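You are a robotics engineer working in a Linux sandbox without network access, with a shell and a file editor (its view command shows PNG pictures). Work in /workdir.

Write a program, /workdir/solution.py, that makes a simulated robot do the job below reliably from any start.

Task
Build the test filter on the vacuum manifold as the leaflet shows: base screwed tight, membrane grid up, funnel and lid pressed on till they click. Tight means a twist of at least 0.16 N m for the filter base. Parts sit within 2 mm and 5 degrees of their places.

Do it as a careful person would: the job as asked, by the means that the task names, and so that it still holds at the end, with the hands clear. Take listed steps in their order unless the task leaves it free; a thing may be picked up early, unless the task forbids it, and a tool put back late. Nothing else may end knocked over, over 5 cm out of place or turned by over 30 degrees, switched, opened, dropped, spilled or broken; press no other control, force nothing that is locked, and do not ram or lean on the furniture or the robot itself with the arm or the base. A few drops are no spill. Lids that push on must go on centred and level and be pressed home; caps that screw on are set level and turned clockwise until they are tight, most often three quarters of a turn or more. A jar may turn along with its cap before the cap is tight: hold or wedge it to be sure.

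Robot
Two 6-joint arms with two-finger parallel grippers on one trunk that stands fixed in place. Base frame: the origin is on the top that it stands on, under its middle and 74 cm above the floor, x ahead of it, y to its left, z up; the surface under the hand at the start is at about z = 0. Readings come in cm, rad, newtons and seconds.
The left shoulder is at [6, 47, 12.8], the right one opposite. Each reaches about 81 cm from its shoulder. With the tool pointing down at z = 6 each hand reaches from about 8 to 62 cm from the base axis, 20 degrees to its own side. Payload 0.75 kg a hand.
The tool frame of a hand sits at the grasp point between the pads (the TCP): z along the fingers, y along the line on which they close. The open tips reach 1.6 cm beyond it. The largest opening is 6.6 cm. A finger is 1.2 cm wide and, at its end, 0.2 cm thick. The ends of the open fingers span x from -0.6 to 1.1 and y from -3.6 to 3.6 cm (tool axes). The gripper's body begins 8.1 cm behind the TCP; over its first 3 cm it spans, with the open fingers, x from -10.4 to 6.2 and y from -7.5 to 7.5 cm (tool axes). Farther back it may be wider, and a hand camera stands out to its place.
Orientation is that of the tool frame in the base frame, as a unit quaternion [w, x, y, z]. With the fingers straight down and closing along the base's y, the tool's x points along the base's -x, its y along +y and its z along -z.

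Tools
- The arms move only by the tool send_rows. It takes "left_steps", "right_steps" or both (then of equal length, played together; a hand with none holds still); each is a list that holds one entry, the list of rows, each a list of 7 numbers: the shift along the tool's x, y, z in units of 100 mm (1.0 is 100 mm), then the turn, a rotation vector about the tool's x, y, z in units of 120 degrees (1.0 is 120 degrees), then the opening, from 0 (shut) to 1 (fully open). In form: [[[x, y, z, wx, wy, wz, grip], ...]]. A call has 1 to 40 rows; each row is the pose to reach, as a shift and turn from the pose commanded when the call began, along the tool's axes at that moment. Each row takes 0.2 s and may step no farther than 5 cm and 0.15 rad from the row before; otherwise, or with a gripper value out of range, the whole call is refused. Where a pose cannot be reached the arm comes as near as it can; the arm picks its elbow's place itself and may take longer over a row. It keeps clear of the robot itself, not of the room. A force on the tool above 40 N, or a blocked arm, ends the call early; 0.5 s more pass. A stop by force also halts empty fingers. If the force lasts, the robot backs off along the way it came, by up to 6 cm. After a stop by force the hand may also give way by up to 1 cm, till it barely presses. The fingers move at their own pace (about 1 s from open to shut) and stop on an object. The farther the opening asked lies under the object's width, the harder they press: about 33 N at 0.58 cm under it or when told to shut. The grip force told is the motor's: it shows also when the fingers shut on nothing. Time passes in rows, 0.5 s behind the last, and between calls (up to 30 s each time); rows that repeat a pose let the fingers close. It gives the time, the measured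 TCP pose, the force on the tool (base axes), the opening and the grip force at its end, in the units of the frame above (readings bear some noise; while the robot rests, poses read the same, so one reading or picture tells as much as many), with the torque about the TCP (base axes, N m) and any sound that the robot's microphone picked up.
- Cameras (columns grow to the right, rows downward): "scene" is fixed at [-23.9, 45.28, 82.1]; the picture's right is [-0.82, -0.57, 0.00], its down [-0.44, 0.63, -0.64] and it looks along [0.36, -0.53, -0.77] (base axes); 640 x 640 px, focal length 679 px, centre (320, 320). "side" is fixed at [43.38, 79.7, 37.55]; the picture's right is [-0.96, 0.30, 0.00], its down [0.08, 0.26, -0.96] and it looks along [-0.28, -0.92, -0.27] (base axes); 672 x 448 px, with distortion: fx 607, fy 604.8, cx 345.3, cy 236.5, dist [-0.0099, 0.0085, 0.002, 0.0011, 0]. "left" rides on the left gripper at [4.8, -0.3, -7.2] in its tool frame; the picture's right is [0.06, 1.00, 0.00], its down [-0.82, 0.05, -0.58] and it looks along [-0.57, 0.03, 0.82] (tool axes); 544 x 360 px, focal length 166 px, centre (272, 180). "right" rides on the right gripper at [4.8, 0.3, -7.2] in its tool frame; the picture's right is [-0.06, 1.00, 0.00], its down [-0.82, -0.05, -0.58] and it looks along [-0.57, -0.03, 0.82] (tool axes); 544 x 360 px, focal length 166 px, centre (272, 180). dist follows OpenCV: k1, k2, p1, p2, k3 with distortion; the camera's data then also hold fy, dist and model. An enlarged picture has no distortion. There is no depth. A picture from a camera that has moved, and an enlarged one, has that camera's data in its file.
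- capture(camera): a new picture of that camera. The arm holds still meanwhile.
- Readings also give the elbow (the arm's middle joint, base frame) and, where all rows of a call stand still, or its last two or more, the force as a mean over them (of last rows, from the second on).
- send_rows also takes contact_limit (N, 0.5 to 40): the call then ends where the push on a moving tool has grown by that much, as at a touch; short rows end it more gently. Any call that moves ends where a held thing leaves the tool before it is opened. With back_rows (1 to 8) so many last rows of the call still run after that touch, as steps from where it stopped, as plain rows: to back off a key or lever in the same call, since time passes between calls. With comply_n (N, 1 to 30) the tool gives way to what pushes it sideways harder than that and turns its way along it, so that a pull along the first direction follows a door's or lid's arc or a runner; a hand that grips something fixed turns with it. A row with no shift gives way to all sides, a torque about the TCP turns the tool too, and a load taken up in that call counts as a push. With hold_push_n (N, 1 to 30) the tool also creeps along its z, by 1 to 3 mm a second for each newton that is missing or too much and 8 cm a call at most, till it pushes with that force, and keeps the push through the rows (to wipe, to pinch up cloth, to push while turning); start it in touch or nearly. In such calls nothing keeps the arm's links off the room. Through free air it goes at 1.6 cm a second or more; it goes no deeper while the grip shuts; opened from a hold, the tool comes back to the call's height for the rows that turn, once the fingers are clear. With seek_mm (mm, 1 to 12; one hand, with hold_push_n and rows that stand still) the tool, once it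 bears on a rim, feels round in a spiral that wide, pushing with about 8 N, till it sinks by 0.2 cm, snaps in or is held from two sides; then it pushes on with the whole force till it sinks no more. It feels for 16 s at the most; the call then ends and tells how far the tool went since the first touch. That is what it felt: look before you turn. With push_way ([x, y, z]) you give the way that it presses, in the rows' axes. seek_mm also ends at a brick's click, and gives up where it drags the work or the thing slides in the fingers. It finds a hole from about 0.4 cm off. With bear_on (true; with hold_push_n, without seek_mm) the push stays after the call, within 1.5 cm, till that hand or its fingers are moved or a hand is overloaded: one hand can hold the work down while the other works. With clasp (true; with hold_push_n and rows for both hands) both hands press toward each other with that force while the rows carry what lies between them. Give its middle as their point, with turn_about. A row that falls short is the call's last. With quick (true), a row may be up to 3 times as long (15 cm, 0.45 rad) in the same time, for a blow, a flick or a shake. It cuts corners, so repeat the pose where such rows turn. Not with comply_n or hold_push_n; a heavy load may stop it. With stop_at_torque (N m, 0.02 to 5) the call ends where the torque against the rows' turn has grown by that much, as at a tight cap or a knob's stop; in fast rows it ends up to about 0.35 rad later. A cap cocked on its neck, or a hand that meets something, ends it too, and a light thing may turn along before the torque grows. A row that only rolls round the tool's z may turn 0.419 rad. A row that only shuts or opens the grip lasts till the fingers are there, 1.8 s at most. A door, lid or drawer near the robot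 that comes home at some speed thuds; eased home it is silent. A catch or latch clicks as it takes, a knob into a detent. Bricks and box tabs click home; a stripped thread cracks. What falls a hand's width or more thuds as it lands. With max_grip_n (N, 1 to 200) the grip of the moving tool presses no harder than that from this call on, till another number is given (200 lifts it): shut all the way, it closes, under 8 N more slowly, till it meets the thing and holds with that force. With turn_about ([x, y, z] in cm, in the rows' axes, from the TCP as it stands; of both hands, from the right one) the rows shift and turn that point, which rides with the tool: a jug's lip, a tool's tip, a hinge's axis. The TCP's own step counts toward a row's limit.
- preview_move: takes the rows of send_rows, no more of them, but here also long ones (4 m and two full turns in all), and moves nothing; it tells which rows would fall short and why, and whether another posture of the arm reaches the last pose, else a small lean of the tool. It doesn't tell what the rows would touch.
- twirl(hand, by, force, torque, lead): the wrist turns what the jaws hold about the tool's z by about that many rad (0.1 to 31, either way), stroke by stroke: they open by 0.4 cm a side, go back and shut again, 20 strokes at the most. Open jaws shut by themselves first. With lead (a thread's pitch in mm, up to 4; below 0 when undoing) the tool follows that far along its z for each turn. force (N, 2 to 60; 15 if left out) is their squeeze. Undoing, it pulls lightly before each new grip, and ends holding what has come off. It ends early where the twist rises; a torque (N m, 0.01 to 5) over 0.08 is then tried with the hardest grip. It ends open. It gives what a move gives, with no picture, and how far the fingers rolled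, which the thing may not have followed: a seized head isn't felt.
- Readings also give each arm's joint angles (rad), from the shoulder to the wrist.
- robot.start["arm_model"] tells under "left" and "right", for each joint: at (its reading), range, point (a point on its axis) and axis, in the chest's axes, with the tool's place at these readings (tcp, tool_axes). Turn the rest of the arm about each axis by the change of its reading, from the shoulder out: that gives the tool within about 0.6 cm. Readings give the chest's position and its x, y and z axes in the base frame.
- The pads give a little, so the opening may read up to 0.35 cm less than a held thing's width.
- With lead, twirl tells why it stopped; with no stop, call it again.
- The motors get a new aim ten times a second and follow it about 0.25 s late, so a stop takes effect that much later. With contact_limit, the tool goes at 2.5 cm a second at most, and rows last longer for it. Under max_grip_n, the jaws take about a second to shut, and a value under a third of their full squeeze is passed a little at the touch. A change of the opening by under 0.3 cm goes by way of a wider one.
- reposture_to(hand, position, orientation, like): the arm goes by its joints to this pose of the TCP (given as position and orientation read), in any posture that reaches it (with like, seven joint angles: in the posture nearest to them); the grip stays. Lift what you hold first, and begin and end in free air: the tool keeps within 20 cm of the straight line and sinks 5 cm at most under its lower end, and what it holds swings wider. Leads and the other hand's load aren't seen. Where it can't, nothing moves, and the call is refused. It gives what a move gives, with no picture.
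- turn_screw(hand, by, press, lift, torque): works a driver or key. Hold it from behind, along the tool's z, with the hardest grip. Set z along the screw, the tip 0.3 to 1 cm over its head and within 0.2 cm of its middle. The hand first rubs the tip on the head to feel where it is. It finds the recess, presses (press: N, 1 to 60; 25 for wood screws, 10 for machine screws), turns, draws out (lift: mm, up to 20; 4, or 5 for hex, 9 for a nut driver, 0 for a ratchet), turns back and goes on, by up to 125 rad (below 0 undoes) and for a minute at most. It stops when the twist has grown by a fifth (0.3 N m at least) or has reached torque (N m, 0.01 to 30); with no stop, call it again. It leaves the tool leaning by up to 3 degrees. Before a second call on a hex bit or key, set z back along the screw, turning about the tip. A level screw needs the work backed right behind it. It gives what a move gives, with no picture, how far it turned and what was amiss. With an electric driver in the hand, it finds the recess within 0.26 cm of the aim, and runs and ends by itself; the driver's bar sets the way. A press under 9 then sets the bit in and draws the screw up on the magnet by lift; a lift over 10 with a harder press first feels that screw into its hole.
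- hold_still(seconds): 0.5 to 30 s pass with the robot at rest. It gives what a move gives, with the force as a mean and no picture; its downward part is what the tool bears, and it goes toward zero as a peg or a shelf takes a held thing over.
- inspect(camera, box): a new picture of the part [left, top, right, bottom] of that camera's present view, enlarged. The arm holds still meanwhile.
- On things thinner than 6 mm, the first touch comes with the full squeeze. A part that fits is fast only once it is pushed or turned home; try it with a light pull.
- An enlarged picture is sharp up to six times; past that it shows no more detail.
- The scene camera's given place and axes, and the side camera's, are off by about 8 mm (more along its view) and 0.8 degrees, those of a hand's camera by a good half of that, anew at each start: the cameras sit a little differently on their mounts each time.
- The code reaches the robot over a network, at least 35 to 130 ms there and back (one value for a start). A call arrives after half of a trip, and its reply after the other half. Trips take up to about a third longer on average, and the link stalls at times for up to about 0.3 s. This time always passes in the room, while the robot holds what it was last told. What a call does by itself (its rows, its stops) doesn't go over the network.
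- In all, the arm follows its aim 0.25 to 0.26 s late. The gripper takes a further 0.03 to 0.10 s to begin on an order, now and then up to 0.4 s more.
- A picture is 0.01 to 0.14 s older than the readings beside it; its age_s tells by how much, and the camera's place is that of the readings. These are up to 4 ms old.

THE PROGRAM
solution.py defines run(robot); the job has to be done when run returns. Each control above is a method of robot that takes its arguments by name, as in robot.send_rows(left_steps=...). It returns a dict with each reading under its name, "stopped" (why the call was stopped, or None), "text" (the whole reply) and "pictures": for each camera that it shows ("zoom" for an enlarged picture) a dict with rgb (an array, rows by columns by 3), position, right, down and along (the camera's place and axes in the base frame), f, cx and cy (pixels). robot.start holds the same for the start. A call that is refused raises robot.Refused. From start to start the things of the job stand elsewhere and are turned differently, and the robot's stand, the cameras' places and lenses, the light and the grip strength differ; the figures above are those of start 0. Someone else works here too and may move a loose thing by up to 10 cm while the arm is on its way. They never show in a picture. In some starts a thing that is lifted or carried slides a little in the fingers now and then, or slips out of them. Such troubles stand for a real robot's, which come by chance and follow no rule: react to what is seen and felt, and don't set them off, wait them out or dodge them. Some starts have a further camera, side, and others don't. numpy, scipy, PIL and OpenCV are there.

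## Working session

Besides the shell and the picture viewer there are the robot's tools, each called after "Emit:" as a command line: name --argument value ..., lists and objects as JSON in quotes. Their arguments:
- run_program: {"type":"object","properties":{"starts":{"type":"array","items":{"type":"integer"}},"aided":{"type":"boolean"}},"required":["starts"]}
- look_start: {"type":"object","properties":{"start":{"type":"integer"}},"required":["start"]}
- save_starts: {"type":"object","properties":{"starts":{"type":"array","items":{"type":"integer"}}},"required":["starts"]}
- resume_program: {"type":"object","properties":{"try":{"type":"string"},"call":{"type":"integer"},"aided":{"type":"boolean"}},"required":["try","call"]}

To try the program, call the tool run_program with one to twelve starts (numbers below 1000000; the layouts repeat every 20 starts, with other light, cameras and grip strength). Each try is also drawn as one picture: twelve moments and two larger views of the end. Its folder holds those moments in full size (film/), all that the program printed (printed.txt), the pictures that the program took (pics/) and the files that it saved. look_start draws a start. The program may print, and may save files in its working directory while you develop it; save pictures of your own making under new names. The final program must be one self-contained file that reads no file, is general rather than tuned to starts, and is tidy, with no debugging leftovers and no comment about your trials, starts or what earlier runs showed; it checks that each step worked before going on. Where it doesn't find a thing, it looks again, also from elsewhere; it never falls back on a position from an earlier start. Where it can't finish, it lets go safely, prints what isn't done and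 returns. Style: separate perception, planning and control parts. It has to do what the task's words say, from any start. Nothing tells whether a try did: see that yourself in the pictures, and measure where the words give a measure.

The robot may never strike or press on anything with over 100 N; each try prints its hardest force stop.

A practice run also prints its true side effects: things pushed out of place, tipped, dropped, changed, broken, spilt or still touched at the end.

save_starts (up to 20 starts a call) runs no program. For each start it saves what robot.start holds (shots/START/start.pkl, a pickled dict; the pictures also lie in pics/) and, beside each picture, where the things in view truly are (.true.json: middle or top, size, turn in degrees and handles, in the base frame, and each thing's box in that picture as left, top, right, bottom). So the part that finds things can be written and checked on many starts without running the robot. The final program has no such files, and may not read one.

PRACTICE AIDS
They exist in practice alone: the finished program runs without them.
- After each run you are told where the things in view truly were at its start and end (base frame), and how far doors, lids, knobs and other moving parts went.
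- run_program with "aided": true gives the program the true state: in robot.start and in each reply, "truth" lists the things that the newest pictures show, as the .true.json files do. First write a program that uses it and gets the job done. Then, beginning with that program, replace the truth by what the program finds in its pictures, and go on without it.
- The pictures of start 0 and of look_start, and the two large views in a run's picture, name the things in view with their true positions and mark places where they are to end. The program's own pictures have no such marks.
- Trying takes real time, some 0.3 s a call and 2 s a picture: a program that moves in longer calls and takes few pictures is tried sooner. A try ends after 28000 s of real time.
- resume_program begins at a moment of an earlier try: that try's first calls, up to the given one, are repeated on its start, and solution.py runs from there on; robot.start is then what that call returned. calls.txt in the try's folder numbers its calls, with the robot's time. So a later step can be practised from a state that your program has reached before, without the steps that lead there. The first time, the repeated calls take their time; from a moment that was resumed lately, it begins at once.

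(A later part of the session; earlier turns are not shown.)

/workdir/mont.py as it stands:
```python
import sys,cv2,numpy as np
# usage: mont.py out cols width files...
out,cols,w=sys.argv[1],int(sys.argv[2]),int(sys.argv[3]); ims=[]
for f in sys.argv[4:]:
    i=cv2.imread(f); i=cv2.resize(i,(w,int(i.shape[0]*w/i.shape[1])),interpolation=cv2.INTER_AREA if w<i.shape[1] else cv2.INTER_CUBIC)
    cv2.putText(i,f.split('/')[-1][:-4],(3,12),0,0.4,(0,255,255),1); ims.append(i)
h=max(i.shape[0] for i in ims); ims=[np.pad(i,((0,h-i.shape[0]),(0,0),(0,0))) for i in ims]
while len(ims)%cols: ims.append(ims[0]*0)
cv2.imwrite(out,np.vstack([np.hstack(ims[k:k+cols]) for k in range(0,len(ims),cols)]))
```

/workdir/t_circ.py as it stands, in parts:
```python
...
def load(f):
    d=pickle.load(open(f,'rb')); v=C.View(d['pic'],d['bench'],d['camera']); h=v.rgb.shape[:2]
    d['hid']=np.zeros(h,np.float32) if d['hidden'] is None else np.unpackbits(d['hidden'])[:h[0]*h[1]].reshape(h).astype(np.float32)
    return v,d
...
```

```bash
cd /workdir; for s in 0 3 7 14 2 10 4 5 6 8 9 12; do echo "--- $s"; awk '/===== filter funnel/{p=1} p' runs/019_start$s/log.txt | grep -aE "heard|PLACED|STOP|hold_push" | sed -E "s/CALL +//; s/'hold_push_n'://" | cut -c1-130; done
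```

```text
--- 0
[411] { 3}  ['heard: snap'] [17.75, -4.58, 16.97] [4.8, 13.9, 8.9] [-1.22, 0.28, 0.01] 5.62
[426] PLACED [0.04 0.01 0.11] [ 0.2 -0.5] snaps 1 T[18.0, -5.0] z10.7 tilt0 yaw79.0
[459] { 2}   [30.57, 1.47, 3.26] [1.5, -2.5, 8.6] [0.35, 0.22, -0.03] 1.64
[544] { 3}   [17.81, -4.59, 20.87] [3.7, 12.4, 8.6] [-0.3, 0.08, 0.01] 1.63
[547] { 7}   [17.81, -4.61, 20.84] [3.7, 9.0, 11.5] [-0.33, 0.14, 0.0] 1.63
[548] { 10}  ['heard: snap'] [17.86, -4.59, 20.74] [3.6, 9.4, 14.6] [-0.6, 0.18, -0.02] 1.63
[556] PLACED [ 0.05 -0.12 -0.  ] [-0.  -0.9] snaps 2 T[18.0, -5.0] z17.5 tilt0 yaw109.0
--- 3
[463] { 3}  ['heard: snap'] [18.63, 5.63, 16.52] [4.0, -9.4, 10.5] [0.44, 0.18, 0.0] 5.63
[480] PLACED [ 0.03 -0.01  0.13] [ 0.2 -0.7] snaps 1 T[18.0, 5.0] z10.7 tilt0 yaw118.0
[548] { 3}   [18.53, 5.62, 20.41] [4.2, -10.9, 9.1] [0.26, 0.17, -0.03] 1.64
[551] { 7}  ['heard: snap, pop'] [18.58, 5.64, 20.24] [4.5, -14.2, 13.7] [0.24, 0.1, 0.0] 1.64
[552] { 10}   [18.58, 5.63, 20.22] [4.1, -12.4, 16.8] [0.32, 0.18, 0.04] 1.64
[553] { 13}   [18.58, 5.65, 20.21] [2.6, -10.3, 18.2] [0.41, 0.18, -0.01] 1.64
[554] { 16}   [18.58, 5.67, 20.19] [3.9, -11.6, 23.7] [0.41, 0.17, -0.01] 1.67
[555] { 20}   [18.58, 5.67, 20.21] [2.5, -10.3, 26.6] [0.48, 0.17, 0.02] 1.68
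[556] { 25}   [18.58, 5.67, 20.19] [4.2, -9.9, 32.1] [0.43, 0.16, 0.04] 1.68
[557] { 30}   [18.58, 5.68, 20.07] [2.8, -8.1, 38.8] [0.61, 0.19, 0.05] 1.69
[577] PLACED [ 0.13 -0.12  0.08] [ 0.4 -0.8] snaps 2 T[18.0, 5.0] z17.7 tilt0 yaw76.0
--- 7
[398] { 2}   [26.05, 3.01, 6.42] [1.1, 2.0, 7.9] [0.13, 0.09, 0.04] 5.7
[481] { 3}  ['heard: snap'] [12.32, 5.18, 16.95] [-0.2, -8.0, 9.4] [0.7, -0.05, -0.03] 5.69
[498] PLACED [-0.06  0.08  0.16] [-0.2 -0.1] snaps 1 T[12.0, 5.0] z10.7 tilt0 yaw3.0
[534] { 2}   [25.95, -0.09, 3.3] [-3.2, -8.2, 6.8] [-0.2, 0.15, 0.04] 1.64
[596] ['heard: pop'] [12.52, 5.37, 21.08] [0.4, -7.3, 2.7] [-0.26, 0.03, 0.0] 1.64
[604] { 3}  ['heard: snap'] [12.44, 5.23, 20.62] [0.3, -7.0, 14.6] [0.4, 0.11, -0.02] 1.64
[607] { 7}  ['heard: pop'] [12.41, 5.2, 20.53] [0.7, -8.2, 15.8] [0.52, 0.16, 0.01] 1.67
[608] { 10}   [12.41, 5.19, 20.53] [0.6, -8.5, 17.5] [0.56, 0.14, 0.0] 1.67
[609] { 13}   [12.41, 5.2, 20.53] [1.3, -8.5, 18.0] [0.59, 0.16, 0.04] 1.67
[610] { 16}   [12.41, 5.2, 20.51] [0.3, -8.1, 22.0] [0.58, 0.13, 0.02] 1.68
[611] { 20}   [12.41, 5.21, 20.5] [-0.1, -7.2, 24.8] [0.61, 0.19, 0.01] 1.69
[612] { 25}   [12.41, 5.2, 20.48] [-0.5, -4.7, 32.2] [0.66, 0.18, 0.02] 1.69
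[613] { 30}   [12.42, 5.2, 20.48] [-1.2, -4.8, 36.4] [0.65, 0.14, 0.02] 1.71
[631] PLACED [0.04 0.05 0.16] [0.  0.5] snaps 2 T[12.0, 5.0] z17.7 tilt0 yaw87.0
--- 14
[423] { 2}   [9.39, 7.35, 6.37] [-0.1, -1.7, 3.6] [0.25, 0.05, -0.01] 5.69
[516] { 3}   [18.65, -5.08, 17.29] [1.5, 4.2, 2.5] [-0.22, 0.04, -0.01] 5.69
[519] { 7}  ['heard: snap'] [18.61, -5.08, 16.74] [-0.6, 3.1, 4.6] [-0.43, -0.08, -0.02] 5.68
[534] PLACED [0.02 0.03 0.15] [ 0.2 -0.4] snaps 1 T[18.0, -5.0] z10.7 tilt0 yaw178.0
[568] { 2}   [10.81, 8.98, 3.24] [0.4, -2.2, 3.9] [0.23, 0.02, 0.0] 1.65
[642] { 3}   [18.66, -5.06, 21.16] [-2.3, -8.9, -4.2] [0.24, 0.03, 0.01] 1.66
[645] { 7}  ['heard: snap, pop'] [18.71, -5.02, 21.03] [-0.2, -3.0, 4.4] [0.05, 0.02, 0.03] 1.66
[646] { 10}   [18.71, -5.03, 21.02] [0.8, 2.2, 15.8] [-0.3, 0.31, 0.04] 1.66
[647] { 13}   [18.71, -5.02, 21.02] [1.8, 4.0, 18.6] [-0.33, 0.32, 0.03] 1.66
[648] { 16}   [18.7, -5.03, 21.02] [2.5, 4.9, 19.9] [-0.37, 0.31, 0.01] 1.66
[649] { 20}   [18.69, -5.04, 21.0] [2.1, 4.2, 25.7] [-0.39, 0.32, -0.03] 1.66
[650] { 25}   [18.69, -5.04, 20.99] [1.5, 5.1, 30.3] [-0.42, 0.3, 0.01] 1.64
[651] { 30}   [18.69, -5.01, 20.66] [2.7, 3.9, 33.9] [-0.48, 0.29, 0.01] 1.69
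[669] PLACED [ 0.04 -0.03  0.13] [-0.1 -0.1] snaps 2 T[18.0, -5.0] z17.7 tilt0 yaw102.0
--- 2
[384] { 2}   [25.83, 1.12, 5.78] [2.2, 2.0, 6.0] [-0.33, 0.1, -0.02] 5.62
[476] { 3}   [11.87, 4.51, 17.22] [-1.1, -0.5, 7.1] [0.25, -0.05, -0.01] 5.65
[479] { 4, 'seek_mm': 3} STOP stopped in row 7 (left hand): it sank and bears again, or is held from two sides; the commanded pose
[495] PLACED [-0.09  0.06  0.14] [-0.3 -0.2] snaps 1 T[12.0, 5.0] z10.7 tilt0 yaw-14.0
[564] { 2}   [25.96, 0.11, 3.03] [1.9, 4.0, 3.2] [-0.21, 0.07, -0.02] 1.65
[654] { 3}   [12.0, 4.76, 20.9] [0.5, -2.3, 3.6] [-0.34, 0.07, -0.03] 1.67
[657] { 7}  ['heard: snap, pop'] [11.99, 4.69, 20.78] [0.6, -4.6, 7.0] [-0.23, 0.09, -0.04] 1.67
[658] { 10}   [11.98, 4.7, 20.77] [0.9, -6.4, 12.4] [0.01, 0.09, -0.01] 1.67
[659] { 13}   [11.98, 4.7, 20.77] [1.3, -9.3, 18.9] [0.37, 0.16, -0.02] 1.67
[660] { 16}   [11.98, 4.71, 20.76] [1.2, -9.7, 22.7] [0.41, 0.15, 0.0] 1.68
[661] { 20}   [12.0, 4.73, 20.63] [1.2, -8.2, 24.7] [0.44, 0.11, -0.04] 1.69
[662] { 25}   [11.99, 4.75, 20.36] [0.7, -9.4, 31.0] [0.53, 0.18, -0.01] 1.73
[663] { 30}   [11.99, 4.77, 20.36] [0.1, -9.1, 36.7] [0.81, 0.26, 0.0] 1.73
[681] PLACED [-0.01 -0.06  0.1 ] [-0.1  0.5] snaps 2 T[12.0, 5.0] z17.7 tilt0 yaw90.0
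--- 10
[377] { 2}   [9.55, 7.62, 6.82] [-0.2, -1.6, 5.5] [-0.23, 0.01, -0.02] 5.68
[468] { 3}  ['heard: snap'] [18.29, -5.06, 16.68] [1.2, 5.8, 15.0] [-0.27, 0.11, 0.03] 5.63
[485] PLACED [ 0.05 -0.    0.07] [ 0.2 -0.2] snaps 1 T[18.0, -5.0] z10.7 tilt0 yaw126.0
[524] { 2}   [9.43, 9.06, 3.68] [1.1, -2.5, 6.1] [0.18, 0.06, -0.02] 1.67
[584] { 3}   [18.29, -5.1, 20.58] [3.0, 13.4, 9.5] [-0.28, 0.09, -0.01] 1.68
[587] { 7}   [18.29, -5.11, 20.55] [1.8, 10.9, 11.4] [-0.3, 0.04, -0.03] 1.68
[588] { 10}  ['heard: snap'] [18.35, -5.13, 20.43] [3.1, 11.7, 14.4] [-0.28, 0.17, -0.02] 1.7
[589] ['heard: pop'] [18.22, -5.17, 20.29] [0.8, 6.0, 9.3] [-0.14, 0.1, -0.01] 4.1
[596] PLACED [ 0.02 -0.05  0.12] [-0.  -0.2] snaps 1 T[18.0, -5.0] z17.7 tilt0 yaw-60.0
[613] { 7}   [18.5, -5.07, 20.58] [0.0, -0.8, 7.1] [0.23, 0.1, 0.03] 1.67
[614] { 10}   [18.5, -5.08, 20.57] [0.6, 0.1, 12.6] [0.09, -0.1, -0.01] 1.67
[615] { 13}   [18.5, -5.08, 20.56] [0.6, 2.1, 17.1] [-0.03, -0.01, 0.01] 1.67
[616] { 16}   [18.52, -5.05, 20.42] [1.3, 6.0, 21.5] [-0.36, 0.08, -0.02] 1.68
[617] { 20}   [18.53, -5.11, 20.25] [1.9, 9.5, 28.2] [-0.57, 0.25, -0.02] 1.68
[618] { 25}   [18.53, -5.12, 20.24] [2.5, 8.2, 33.5] [-0.78, 0.29, 0.02] 1.69
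[619] { 30} STOP stopped in row 6 (right hand): the force on the tool passed its limit at 40 N (the readings are from after the st
[629] PLACED [ 0.06 -0.03  0.13] [-0.2 -0.2] snaps 2 T[18.0, -5.0] z17.7 tilt0 yaw-59.0
--- 4
[386] { 3}   [18.3, 5.04, 16.85] [1.5, -5.3, 9.6] [0.61, 0.21, 0.0] 5.7
[389] { 7}  ['heard: snap'] [18.28, 5.13, 16.61] [0.5, 1.5, 8.5] [0.53, 0.13, 0.03] 5.7
[404] PLACED [0.02 0.01 0.1 ] [ 0.  -0.4] snaps 1 T[18.0, 5.0] z10.7 tilt0 yaw134.0
[457] { 3}   [18.3, 5.03, 20.6] [1.3, -3.1, 3.6] [-0.11, -0.05, 0.03] 1.65
[460] { 7}   [18.31, 5.06, 20.57] [1.3, -3.9, 10.3] [0.12, -0.02, -0.01] 1.65
[461] { 10}   [18.32, 5.13, 20.52] [1.9, -8.2, 14.8] [0.28, 0.05, 0.0] 1.65
[462] { 13}  ['heard: snap'] [18.36, 5.14, 20.46] [2.4, -5.5, 18.5] [0.43, 0.1, 0.01] 1.66
[463] ['heard: pop'] [18.25, 5.04, 20.09] [0.3, -5.1, 10.0] [0.23, 0.05, -0.02] 4.09
[472] PLACED [ 0.16 -0.05  0.08] [ 0.3 -0.9] snaps 1 T[18.0, 5.0] z17.7 tilt0 yaw108.0
[490] { 7}   [18.47, 5.15, 20.4] [-0.7, 3.5, 4.3] [-0.26, -0.07, -0.01] 1.65
[491] { 10}   [18.47, 5.16, 20.39] [-1.6, 2.1, 11.4] [0.0, 0.03, -0.02] 1.66
[492] { 13}   [18.48, 5.18, 20.32] [-0.2, -0.7, 16.4] [0.1, 0.03, -0.01] 1.66
[493] { 16}   [18.5, 5.12, 20.13] [2.4, -5.0, 21.3] [0.37, 0.13, -0.01] 1.66
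[494] { 20}   [18.48, 5.18, 19.99] [2.4, -5.1, 27.8] [0.58, 0.19, 0.03] 1.66
[495] { 25}   [18.48, 5.19, 19.98] [1.7, -4.9, 30.8] [0.82, 0.28, 0.0] 1.69
[496] { 30}   [18.49, 5.19, 19.99] [0.9, -3.6, 37.5] [0.92, 0.32, 0.02] 1.7
[499] STOP stopped in row 2 (left hand): the force on the tool passed its limit at 40 N (the readings are from after the stop); th
[505] PLACED [ 0.06 -0.08  0.11] [ 0.2 -0.8] snaps 2 T[18.0, 5.0] z17.7 tilt0 yaw108.0
--- 5
[435] { 2}   [30.52, 1.69, 5.97] [0.4, 0.4, 8.7] [-0.29, 0.08, 0.01] 5.65
[513] { 3}   [18.07, 5.09, 17.49] [0.7, -0.4, 4.7] [0.47, 0.16, -0.01] 5.64
[516] { 7}  ['heard: snap'] [17.98, 5.19, 17.27] [-2.0, 6.1, 7.6] [0.07, -0.07, 0.04] 5.64
[531] PLACED [0.01 0.04 0.15] [ 0.3 -0.4] snaps 1 T[18.0, 5.0] z10.7 tilt0 yaw-76.0
[623] { 3}   [17.92, 5.25, 21.23] [-0.1, -0.2, 4.3] [-0.21, -0.09, 0.0] 1.66
[626] { 7}  ['heard: snap'] [17.97, 5.29, 21.1] [2.3, -3.8, 8.0] [0.2, 0.05, 0.02] 1.66
[634] PLACED [ 0.06 -0.03  0.05] [0. 0.] snaps 2 T[18.0, 5.0] z17.5 tilt0 yaw145.0
--- 6
[473] { 2}   [9.39, 7.56, 6.4] [0.2, -0.5, 4.3] [0.32, -0.05, 0.0] 5.69
[555] { 3}  ['heard: snap'] [18.47, -5.15, 16.73] [-0.9, 3.7, 12.8] [-0.72, 0.01, -0.06] 5.61
[572] PLACED [0.03 0.02 0.13] [ 0.2 -0.4] snaps 1 T[18.0, -5.0] z10.7 tilt0 yaw-163.0
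[609] { 2}   [10.98, 9.13, 3.36] [0.8, -1.3, 4.2] [0.3, 0.13, 0.02] 1.63
[670] { 3}   [18.4, -5.15, 20.77] [3.8, 11.7, 7.6] [-0.29, 0.12, 0.04] 1.62
[673] { 7}  ['heard: snap, pop'] [18.38, -5.18, 20.69] [1.1, 3.9, 1.9] [0.14, -0.05, 0.02] 1.62
[674] { 10}   [18.39, -5.24, 20.66] [2.5, 6.3, 14.7] [-0.43, 0.14, 0.04] 1.62
[675] { 13}   [18.4, -5.23, 20.64] [2.2, 5.8, 14.8] [-0.41, 0.11, 0.03] 1.63
[676] { 16}   [18.41, -5.2, 20.61] [4.0, 9.0, 21.6] [-0.59, 0.2, 0.0] 1.66
[677] { 20}   [18.42, -5.23, 20.56] [3.7, 9.8, 26.6] [-0.54, 0.21, 0.03] 1.67
[678] { 25}   [18.42, -5.22, 20.54] [3.4, 7.9, 32.3] [-0.55, 0.24, 0.0] 1.65
[679] { 30}   [18.42, -5.21, 20.52] [3.1, 7.0, 36.2] [-0.56, 0.24, 0.02] 1.66
[697] PLACED [ 0.03 -0.09  0.13] [-0.3 -0.2] snaps 2 T[18.0, -5.0] z17.7 tilt0 yaw-1.0
--- 8
[331] { 2}   [9.53, 7.45, 6.4] [-0.3, -1.4, 3.5] [0.22, 0.04, 0.03] 5.7
[424] { 3}   [18.54, -4.89, 16.66] [-0.1, 1.7, 5.8] [-0.35, 0.03, 0.02] 5.63
[427] { 7}  ['heard: snap'] [18.51, -5.0, 16.32] [-2.0, -1.7, 7.7] [-0.43, -0.07, -0.01] 5.61
[442] PLACED [-0.   -0.01  0.08] [ 0.  -0.3] snaps 1 T[18.0, -5.0] z10.7 tilt0 yaw-101.0
[479] { 2}   [9.43, 9.14, 3.42] [0.1, -1.7, 3.2] [0.24, 0.01, 0.0] 1.62
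[573] { 3}  ['heard: snap'] [18.56, -4.94, 20.45] [-0.4, -1.9, -0.8] [0.35, -0.12, 0.02] 1.65
[583] PLACED [ 0.01 -0.1  -0.01] [-0.1 -0.9] snaps 2 T[18.0, -5.0] z17.5 tilt0 yaw-127.0
--- 9
[441] { 2}   [28.93, 1.44, 6.32] [0.7, -1.6, 3.2] [0.21, 0.11, 0.0] 5.64
[526] { 3}  ['heard: snap'] [17.95, -4.26, 16.65] [0.4, 6.2, 6.9] [-0.49, 0.01, 0.02] 5.65
[543] PLACED [0.05 0.01 0.1 ] [ 0.2 -0.4] snaps 1 T[18.0, -5.0] z10.7 tilt0 yaw-18.0
[598] { 2}   [7.97, -17.77, 3.92] [-0.2, 4.1, 8.7] [-0.24, 0.03, -0.03] 1.66
[666] ['heard: pop'] [17.85, -4.57, 21.58] [3.1, 11.8, 7.2] [-0.11, -0.01, -0.02] 1.69
[673] { 3}  ['heard: snap'] [17.9, -4.18, 21.4] [2.1, 3.1, 13.3] [-0.11, 0.1, 0.01] 1.69
[676] { 7}   [17.91, -4.18, 21.41] [0.6, -1.5, 7.2] [0.15, 0.05, 0.04] 1.69
[677] { 10}  ['heard: snap, pop'] [17.94, -4.24, 21.3] [2.3, 1.9, 11.8] [-0.14, 0.08, -0.01] 1.69
[678] { 13}   [17.94, -4.24, 21.29] [1.5, 3.5, 15.6] [-0.15, 0.05, 0.02] 1.69
[679] { 16}   [17.94, -4.24, 21.28] [0.9, 5.3, 21.3] [-0.32, 0.1, 0.05] 1.7
[680] { 20}   [17.93, -4.25, 20.89] [1.3, 3.4, 23.4] [-0.42, 0.17, 0.01] 1.7
[681] { 25}   [17.92, -4.27, 20.26] [3.1, 5.3, 31.6] [-0.69, 0.26, 0.02] 1.68
[682] { 30}   [17.91, -4.29, 20.26] [1.6, 3.1, 33.7] [-0.83, 0.4, 0.01] 1.68
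[702] PLACED [ 0.04 -0.04  0.12] [-0.1 -0.1] snaps 2 T[18.0, -5.0] z17.7 tilt0 yaw-124.0
--- 12
[548] { 2}   [26.1, -0.09, 8.36] [-4.4, -11.5, 5.4] [0.33, -0.01, 0.04] 5.7
[640] { 3}   [12.19, 5.52, 19.75] [1.6, -9.5, 15.6] [0.68, 0.07, -0.02] 5.74
[643] { 4, 'seek_mm': 3} STOP stopped in row 7 (left hand): it sank and bears again, or is held from two sides; the commanded pose
[658] PLACED [0.04 0.02 0.12] [ 0.2 -0.2] snaps 1 T[12.0, 5.0] z10.7 tilt0 yaw109.0
[696] { 2}   [24.57, 0.08, 3.45] [-0.5, -0.9, 8.0] [-0.01, 0.09, 0.06] 1.65
[769] { 3}   [12.09, 5.56, 20.93] [0.2, -6.5, 10.3] [0.07, -0.07, 0.02] 1.64
[772] { 7}   [12.1, 5.56, 20.93] [0.8, -7.2, 12.3] [0.13, -0.07, 0.01] 1.64
[773] { 10}  ['heard: snap'] [12.09, 5.56, 20.82] [0.4, -7.4, 14.1] [0.18, -0.07, 0.04] 1.64
[781] PLACED [-0.07 -0.01 -0.04] [-0.4  0.8] snaps 2 T[12.0, 5.0] z17.5 tilt0 yaw32.0
```

```bash
cd /workdir; python3 - <<'E'
import pickle,glob
for s,c0 in ((3,478),(10,575),(7,590),(9,660),(0,535)):
    print('---',s); last=None
    for f in sorted(glob.glob(f'runs/019_start{s}/f*.pk')):
        d=pickle.load(open(f,'rb'))
        if d['call']<c0: continue
        t=d['truth']; row=[(t[k]['centre'],t[k]['foot_top_z'],t[k]['tilt']) for k in('funnel','lid')]
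        if row!=last and row[1][0][2]>17 and row[1][0][2]<20.2: print(d['call'],row,d['tool'][:3,3].round(2))
        last=row
print(t['funnel'])
E
awk -F'[][]' '$2>=585 && $2<=604' runs/019_start7/log.txt | cut -c1-150
```

```text
--- 3
540 [([18.0, 5.0, 14.5], [10.7, 18.2], 0), ([17.9, 5.0, 19.7], [18.3, 21.1], 1)] [18.48  5.53 21.19]
546 [([18.0, 5.0, 14.5], [10.7, 18.2], 0), ([17.9, 5.0, 19.3], [17.9, 20.7], 1)] [18.52  5.55 20.78]
547 [([18.0, 5.0, 14.5], [10.7, 18.2], 0), ([17.9, 5.0, 19.3], [17.9, 20.6], 1)] [18.53  5.58 20.74]
549 [([18.0, 5.0, 14.5], [10.7, 18.2], 0), ([17.9, 5.0, 19.0], [17.6, 20.3], 1)] [18.55  5.6  20.41]
558 [([18.0, 5.0, 14.5], [10.7, 18.2], 0), ([18.0, 5.0, 18.8], [17.5, 20.1], 0)] [18.59  5.67 20.07]
576 [([18.0, 5.0, 14.6], [10.9, 18.4], 0), ([18.0, 5.0, 19.0], [17.7, 20.3], 0)] [18.38  5.3  22.69]
--- 10
577 [([18.0, -5.0, 14.5], [10.7, 18.2], 0), ([17.9, -5.1, 19.7], [18.3, 21.2], 2)] [18.26 -5.09 21.34]
582 [([18.0, -5.0, 14.5], [10.7, 18.2], 0), ([17.9, -5.0, 19.3], [17.9, 20.6], 1)] [18.28 -5.08 20.84]
583 [([18.0, -5.0, 14.5], [10.7, 18.2], 0), ([17.9, -5.0, 19.2], [17.9, 20.6], 1)] [18.28 -5.08 20.82]
585 [([18.0, -5.0, 14.5], [10.7, 18.2], 0), ([17.9, -5.0, 19.0], [17.6, 20.3], 2)] [18.28 -5.12 20.54]
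586 [([18.0, -5.0, 14.5], [10.7, 18.2], 0), ([17.9, -5.0, 19.0], [17.6, 20.3], 1)] [18.28 -5.12 20.54]
595 [([18.0, -5.0, 14.6], [10.9, 18.4], 0), ([18.0, -5.0, 19.0], [17.7, 20.3], 0)] [18.23 -5.13 22.25]
611 [([18.0, -5.1, 14.6], [10.8, 18.4], 0), ([18.0, -5.1, 18.9], [17.6, 20.3], 0)] [18.5  -5.15 20.68]
620 [([18.0, -5.0, 14.5], [10.7, 18.3], 0), ([18.0, -5.0, 18.9], [17.5, 20.2], 1)] [18.49 -5.15 20.23]
621 [([18.0, -5.0, 14.5], [10.7, 18.3], 1), ([18.0, -5.0, 18.9], [17.5, 20.2], 1)] [18.49 -5.16 20.24]
628 [([18.0, -5.0, 14.6], [10.9, 18.4], 0), ([18.0, -5.0, 19.0], [17.7, 20.3], 0)] [18.46 -5.11 22.74]
--- 7
591 [([12.0, 5.0, 14.5], [10.7, 18.2], 0), ([12.0, 5.2, 19.7], [18.3, 21.0], 1)] [12.46  5.38 21.39]
602 [([12.0, 5.1, 14.7], [10.8, 18.6], 2), ([12.1, 5.3, 19.3], [18.0, 20.7], 1)] [12.5   5.53 21.08]
605 [([12.0, 5.0, 14.5], [10.7, 18.2], 0), ([12.1, 5.0, 18.9], [17.5, 20.3], 1)] [12.46  5.23 20.65]
606 [([12.0, 5.0, 14.5], [10.7, 18.2], 0), ([12.0, 5.0, 18.9], [17.5, 20.2], 1)] [12.44  5.22 20.6 ]
614 [([12.0, 5.0, 14.5], [10.7, 18.2], 0), ([12.0, 5.0, 18.8], [17.5, 20.1], 0)] [12.44  5.21 20.44]
630 [([12.0, 5.0, 14.6], [10.9, 18.4], 0), ([12.0, 5.0, 19.0], [17.7, 20.3], 0)] [12.49  4.8  22.64]
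--- 9
660 [([18.0, -5.0, 14.5], [10.7, 18.2], 0), ([17.9, -5.1, 19.8], [18.4, 21.1], 1)] [17.81 -4.34 22.21]
671 [([17.9, -5.1, 14.6], [10.8, 18.4], 1), ([17.9, -5.2, 19.4], [18.1, 20.8], 1)] [17.78 -4.48 21.85]
674 [([18.0, -5.0, 14.5], [10.7, 18.2], 0), ([18.0, -4.9, 18.9], [17.6, 20.2], 0)] [17.86 -4.24 21.35]
683 [([18.0, -5.0, 14.5], [10.7, 18.2], 0), ([18.0, -5.0, 18.8], [17.5, 20.1], 0)] [17.89 -4.32 20.22]
701 [([18.0, -5.0, 14.6], [10.9, 18.4], 0), ([18.0, -5.0, 19.0], [17.7, 20.3], 0)] [17.74 -4.33 22.78]
--- 0
535 [([18.0, -5.0, 14.5], [10.7, 18.2], 0), ([17.9, -5.1, 19.8], [18.4, 21.1], 1)] [17.82 -4.6  21.62]
542 [([18.0, -5.0, 14.5], [10.7, 18.2], 0), ([17.9, -5.0, 19.1], [17.7, 20.4], 1)] [17.8  -4.57 20.93]
545 [([18.0, -5.0, 14.5], [10.7, 18.2], 0), ([17.9, -5.0, 19.0], [17.6, 20.3], 1)] [17.8  -4.61 20.84]
555 [([18.0, -5.0, 14.5], [10.7, 18.2], 0), ([18.0, -5.0, 18.8], [17.5, 20.1], 0)] [17.8  -4.59 22.7 ]
{'name': 'filter funnel', 'centre': [18.0, -5.0, 14.5], 'size': [5.8, 5.8, 7.5], 'yaw': 79.0, 'tilt': 0, 'foot_top_z': [10.7, 18.2]}
[585]       . l 1 [12.49, 5.42, 22.36] [1.6, -11.8, 3.7] [0.24, 0.13, -0.06] 1.64
[585]    settle 7 err mm [ 0.4 -0.2  1.9] deg 0.0
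[586]    f114_lid_measure_hold sup 0.85 n 73 pos [12.39  5.41 19.56] d [ 0.02  0.   -0.02] tilt [-0.7  0.9] T[12.1, 5.2] z19.3 tilt1 yaw89.0
[586]    hold [0.15 0.01 2.78] [-1.4  0.1] 1.64
[587]    f115_manifold_measure_seat sup 1.00 n 102 pos [12.12  5.16  0.13] d [ 0.01  0.01 -0.02] tilt [-0.6  0.8] 
[588]       . l 1 [12.5, 5.47, 21.82] [3.0, -12.9, 4.4] [0.3, 0.13, -0.04] 1.64
[589]       . l 1 [12.51, 5.39, 21.57] [2.5, -10.1, 3.8] [0.27, 0.12, 0.02] 1.64
[590]       . l 1 [12.45, 5.4, 21.43] [1.9, -11.3, 4.1] [0.26, 0.12, -0.04] 1.64
[590]    settle 3 err mm [-0.4  0.1  0.3] deg 0.2
[591]    f116_lid_measure_hold sup 0.85 n 73 pos [12.34  5.36 18.61] d [ 0.01 -0.02 -0.04] tilt [-0.7  0.9] T[12.0, 5.2] z18.3 tilt1 yaw89.0
[591]    hold [0.15 0.01 2.77] [-1.5  0. ] 1.64
[592]    f117_manifold_measure_seat sup 1.00 n 100 pos [12.13  5.16  0.12] d [ 0.01  0.   -0.01] tilt [-0.6  0.8] 
[593]       . l 1 [12.43, 5.4, 21.19] [1.1, -11.5, 3.9] [0.27, 0.08, 0.01] 1.64
[594]       . l 1 [12.47, 5.34, 21.12] [1.6, -13.4, 5.6] [0.3, 0.08, -0.01] 1.64
[595]       . l 1 [12.46, 5.34, 21.1] [1.2, -13.2, 7.5] [0.29, 0.03, 0.01] 1.64
[596] CALL    ['heard: pop'] [12.52, 5.37, 21.08] [0.4, -7.3, 2.7] [-0.26, 0.03, 0.0] 1.64
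[597]       . l 1 [12.47, 5.5, 20.86] [1.8, -9.1, 5.2] [0.26, 0.11, 0.0] 1.64
[598]       . l 1 [12.45, 5.5, 20.85] [-0.9, 6.9, -4.2] [-0.26, -0.12, 0.04] 1.64
[599]       . l 1 [12.46, 5.5, 20.87] [-2.2, 5.7, -5.4] [-0.25, -0.12, 0.0] 1.64
[600]       . l 1 [12.5, 5.49, 20.89] [-2.5, 7.8, -3.4] [-0.16, -0.05, 0.04] 1.64
[601]       . l 1 [12.5, 5.52, 21.08] [-2.0, 11.7, -5.1] [-0.32, 0.0, -0.03] 1.64
[601]    settle 9 err mm [0.  1.4 2.8] deg 0.3
[602]    f118_lid_measure_hold sup 0.85 n 73 pos [12.39  5.5  18.3 ] d [-0.    0.01 -0.  ] tilt [-0.9  0.7] T[12.1, 5.3] z18.0 tilt1 yaw89.0
[602]    hold [0.15 0.01 2.78] [-1.4 -0. ] 1.64
[603]    f119_manifold_measure_seat sup 1.00 n 99 pos [12.1   5.16  0.14] d [-0.03 -0.    0.02] tilt [-0.6  0.8] 
[603] misfit [ 0.13 -0.04  0.61] [0.2 0.1] T[12.1, 5.3] z18.0 tilt1 yaw89.0
[604] CALL  {'hold_push_n': 3}  ['heard: snap'] [12.44, 5.23, 20.62] [0.3, -7.0, 14.6] [0.4, 0.11, -0.02] 1.64
```

```bash
cd /workdir; ls runs/019_start7/f11[4-9]*.jpg runs/019_start7/f12*.jpg; python3 mont.py tmp/m.jpg 2 800 runs/019_start7/f116_lid*.jpg runs/019_start7/f117*.jpg $(ls runs/019_start7/*lid_find_on_stack.jpg | tail -1) $(ls runs/019_start7/*funnel_find_on_stack.jpg | tail -1)
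```

```text
runs/019_start7/f114_lid_measure_hold.jpg
runs/019_start7/f115_manifold_measure_seat.jpg
runs/019_start7/f116_lid_measure_hold.jpg
runs/019_start7/f117_manifold_measure_seat.jpg
runs/019_start7/f118_lid_measure_hold.jpg
runs/019_start7/f119_manifold_measure_seat.jpg
runs/019_start7/f120_lid_measure_hold.jpg
runs/019_start7/f121_manifold_measure_seat.jpg
runs/019_start7/f122_lid_measure_hold.jpg
runs/019_start7/f123_manifold_measure_seat.jpg
runs/019_start7/f124_manifold_measure_seat.jpg
runs/019_start7/f125_lid_find_on_stack.jpg
```

View /workdir/tmp/m.jpg

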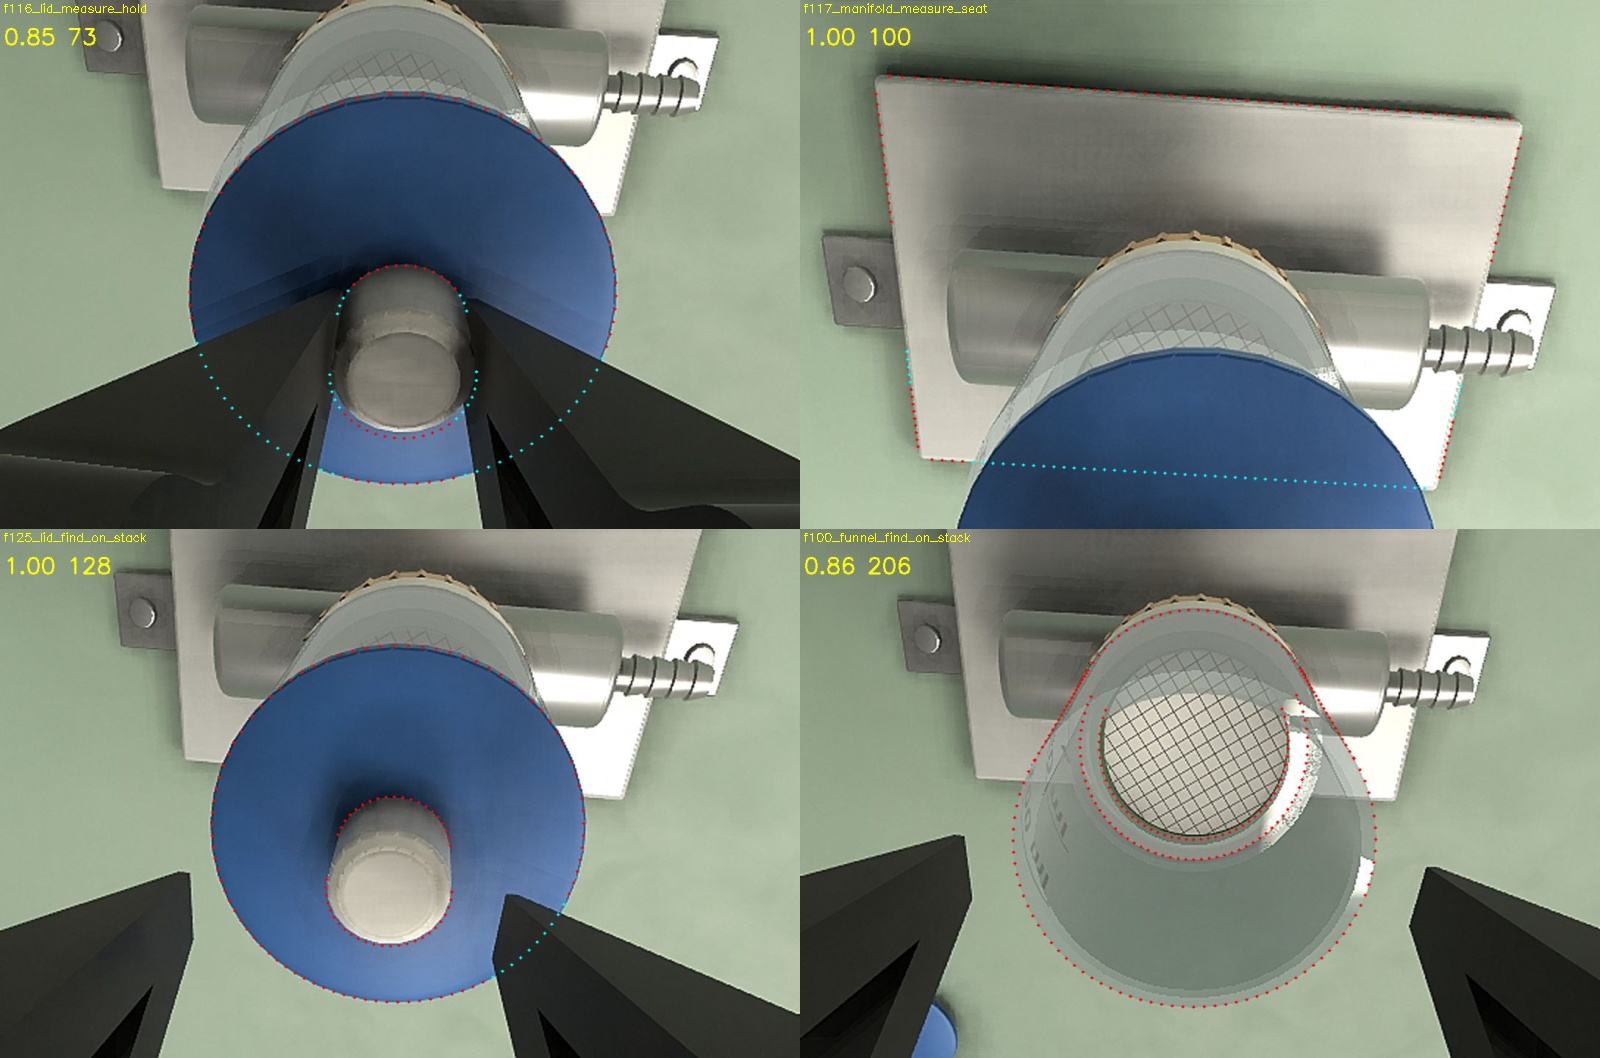

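```bash
cd /workdir; for s in 0 7 14; do grep -a "stop_at_torque" runs/019_start$s/log.txt | sed -E "s/CALL +\{'stop_at_torque': 0.22\}//; s/\(.*hand\): the torque.*one//" | cut -c1-110; echo; done; for s in 0 3 7 14 2 10 4 5 6 8 9 12; do grep -a PLACED runs/019_start$s/log.txt | head -3 | sed -E 's/\[[0-9]+\] PLACED//; s/snaps . //; s/yaw.*//' | tr '\n' '|'; echo; done
```

```text
[68]    [17.62, -4.78, 10.79] [-3.4, -4.0, 14.1] [-0.07, -0.58, 0.12] 5.47
[72]    [17.54, -4.42, 10.37] [-0.5, 2.2, 1.6] [-0.25, -0.04, 0.04] 5.39
[76]    [17.53, -4.44, 10.25] [-1.3, -1.4, -0.3] [-0.06, -0.01, 0.04] 5.37
[80]    [17.53, -4.41, 10.11] [0.7, 7.1, 3.7] [-0.46, 0.7, 0.03] 5.39
[84]    [17.52, -4.45, 9.98] [0.7, 4.2, 0.4] [-0.34, 0.85, 0.1] 5.33
[88]    [17.53, -4.43, 9.89] [0.2, 0.4, 0.4] [-0.06, 0.67, 0.09] 5.39
[92]    [17.5, -4.4, 9.85] [2.4, 9.3, -0.4] [-0.54, 0.85, 0.12] 5.33
[96]  STOP stopped in row 19   [17.48, -4.45, 9.81] [-0.2, 2.9, 2.7] [-0.04, -0.09, -0.31] 5.38
[100]  STOP stopped in row 3   [17.54, -4.47, 9.82] [-1.5, 4.5, 2.7] [-0.35, -0.1, -0.33] 5.37

[85]    [12.14, 4.98, 10.78] [-0.8, -7.6, 1.3] [0.18, 0.27, 0.05] 5.46
[89]    [12.11, 5.03, 10.61] [-0.4, -5.6, -0.4] [-0.11, 0.08, 0.05] 5.43
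[93]    [12.13, 5.05, 10.46] [-2.2, -4.5, -0.2] [0.07, -0.43, 0.03] 5.45
[97]    [12.12, 4.97, 10.26] [-1.7, -10.9, -0.2] [0.25, -0.42, 0.04] 5.37
[101]    [12.14, 4.97, 10.14] [-1.2, -8.2, -3.1] [-0.03, -0.53, 0.04] 5.42
[105]    [12.15, 4.94, 10.02] [-2.5, -7.2, -5.8] [-0.1, -0.59, 0.06] 5.37
[109]    [12.14, 4.96, 9.94] [-2.7, -3.9, -7.6] [-0.27, -0.54, 0.09] 5.37
[113]  STOP stopped in row 20   [12.3, 5.13, 9.92] [1.1, -6.3, 3.8] [0.85, 0.28, -0.25] 5.37
[117]  STOP stopped in row 3   [12.07, 5.14, 9.87] [-0.4, 1.1, 0.3] [-0.11, -0.09, -0.35] 5.38

[111]    [18.48, -5.19, 10.93] [-3.9, -8.2, 6.7] [0.12, -0.04, 0.14] 5.46
[115]    [18.4, -4.98, 10.78] [-4.6, -8.9, 0.0] [0.16, 0.05, 0.1] 5.47
[119]    [18.4, -4.95, 10.65] [-3.2, -6.1, 0.6] [0.18, 0.21, 0.1] 5.43
[123]    [18.41, -4.96, 10.53] [-1.1, -2.8, -0.1] [0.05, 0.44, 0.03] 5.46
[127]    [18.42, -4.96, 10.42] [-1.1, -1.3, 0.2] [0.01, 0.54, 0.03] 5.39
[131]    [18.41, -4.95, 10.31] [-3.8, -6.6, -2.5] [0.08, 0.62, 0.09] 5.43
[135]    [18.41, -4.95, 10.22] [-1.5, -2.4, -2.6] [0.06, 0.65, 0.08] 5.38
[139]  STOP stopped in row 19   [18.39, -4.96, 10.2] [0.0, 1.7, 2.3] [0.12, -0.07, -0.34] 5.43
[143]  STOP stopped in row 3   [18.41, -4.93, 10.24] [0.1, 3.0, 3.4] [-0.32, -0.21, -0.39] 5.46

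 [ 0.04 -0.1   0.01] [ 0.  -0.3] T[18.0, -5.0] z7.5 tilt0 | [ 0.02 -0.02  0.2 ] [ 0.1 -0.2] T[18.0, -5.0] z10.7 tilt0 | [-0.04 -0.09 -0.05] [0.2 0.3] T[18.0, -5.1] z11.1 tilt0 |
 [ 0.09 -0.08  0.02] [ 0.1 -0.4] T[18.0, 5.0] z7.5 tilt0 | [-0.03 -0.06  0.23] [0.5 0. ] T[18.1, 5.0] z10.7 tilt0 | [-0.08 -0.1  -0.05] [-0.3  0.7] T[18.0, 4.9] z11.1 tilt0 |
 [ 0.01 -0.05  0.06] [-0.  -0.1] T[12.0, 5.0] z7.5 tilt0 | [-0.14  0.12  0.19] [-0.2  0.5] T[11.9, 5.0] z10.7 tilt0 | [0.02 0.03 0.  ] [-0.1  0.3] T[11.9, 5.0] z11.1 tilt0 |
 [ 0.01 -0.06  0.01] [-0.1 -0.1] T[18.0, -5.0] z7.5 tilt0 | [ 0.01 -0.01  0.19] [-0.   0.1] T[18.0, -5.0] z10.7 tilt0 | [ 0.07 -0.18 -0.02] [0.1 0.6] T[18.1, -4.9] z11.1 tilt0 |
 [ 0.01 -0.04  0.05] [ 0.  -0.1] T[12.0, 5.0] z7.5 tilt0 | [0.   0.05 0.17] [0.4 0.5] T[12.0, 5.0] z10.7 tilt0 | [ 0.14  0.04 -0.  ] [-0.1  0.5] T[11.9, 5.1] z11.1 tilt0 |
 [ 0.04 -0.07  0.05] [0.1 0.1] T[18.0, -5.0] z7.5 tilt0 | [ 0.02 -0.02  0.19] [0.1 0.3] T[18.0, -5.0] z10.7 tilt0 | [-0.07 -0.16 -0.02] [0.1 0.7] T[18.1, -5.1] z11.1 tilt0 |
 [ 0.08 -0.07  0.03] [ 0.1 -0.1] T[18.0, 5.0] z7.5 tilt0 | [ 0.01 -0.03  0.2 ] [0.3 0.1] T[18.0, 5.0] z10.7 tilt0 | [-0.03 -0.09 -0.02] [-0.1  0.3] T[18.0, 4.9] z11.1 tilt0 |
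 [ 0.02 -0.05  0.07] [-0.1 -0.1] T[18.0, 5.0] z7.5 tilt0 | [-0.01 -0.04  0.16] [0.5 0.3] T[18.1, 5.0] z10.7 tilt0 | [ 0.01 -0.13  0.01] [-0.1  0.6] T[18.1, 4.9] z11.1 tilt0 |
 [ 0.04 -0.05  0.06] [-0.  -0.1] T[18.0, -5.0] z7.5 tilt0 | [-0.05 -0.02  0.18] [-0.   0.3] T[18.0, -5.0] z10.7 tilt0 | [ 0.1  -0.07 -0.03] [0.  0.5] T[18.0, -4.9] z11.1 tilt0 |
 [ 0.04 -0.09  0.02] [-0.1 -0.2] T[18.0, -5.0] z7.5 tilt0 | [-0.04 -0.01  0.21] [-0.3  0.1] T[18.0, -5.0] z10.7 tilt0 | [-0.08 -0.18 -0.06] [-0.2  0.8] T[18.1, -5.1] z11.1 tilt0 |
 [ 0.01 -0.08  0.01] [-0.1 -0. ] T[18.0, -5.0] z7.5 tilt0 | [0.11 0.07 0.16] [0.3 0.2] T[18.0, -5.0] z10.7 tilt0 | [ 0.17 -0.09 -0.02] [0.4 0.5] T[18.0, -4.9] z11.1 tilt0 |
 [ 0.05 -0.05  0.02] [-0.1 -0.4] T[12.0, 5.0] z7.5 tilt0 | [-0.22  0.2   0.42] [ 2.9 -3. ] T[11.8, 4.8] z10.7 tilt6 | [-0.04 -0.    0.16] [ 0.2 -0.1] T[12.0, 5.0] z10.7 tilt0 |
```

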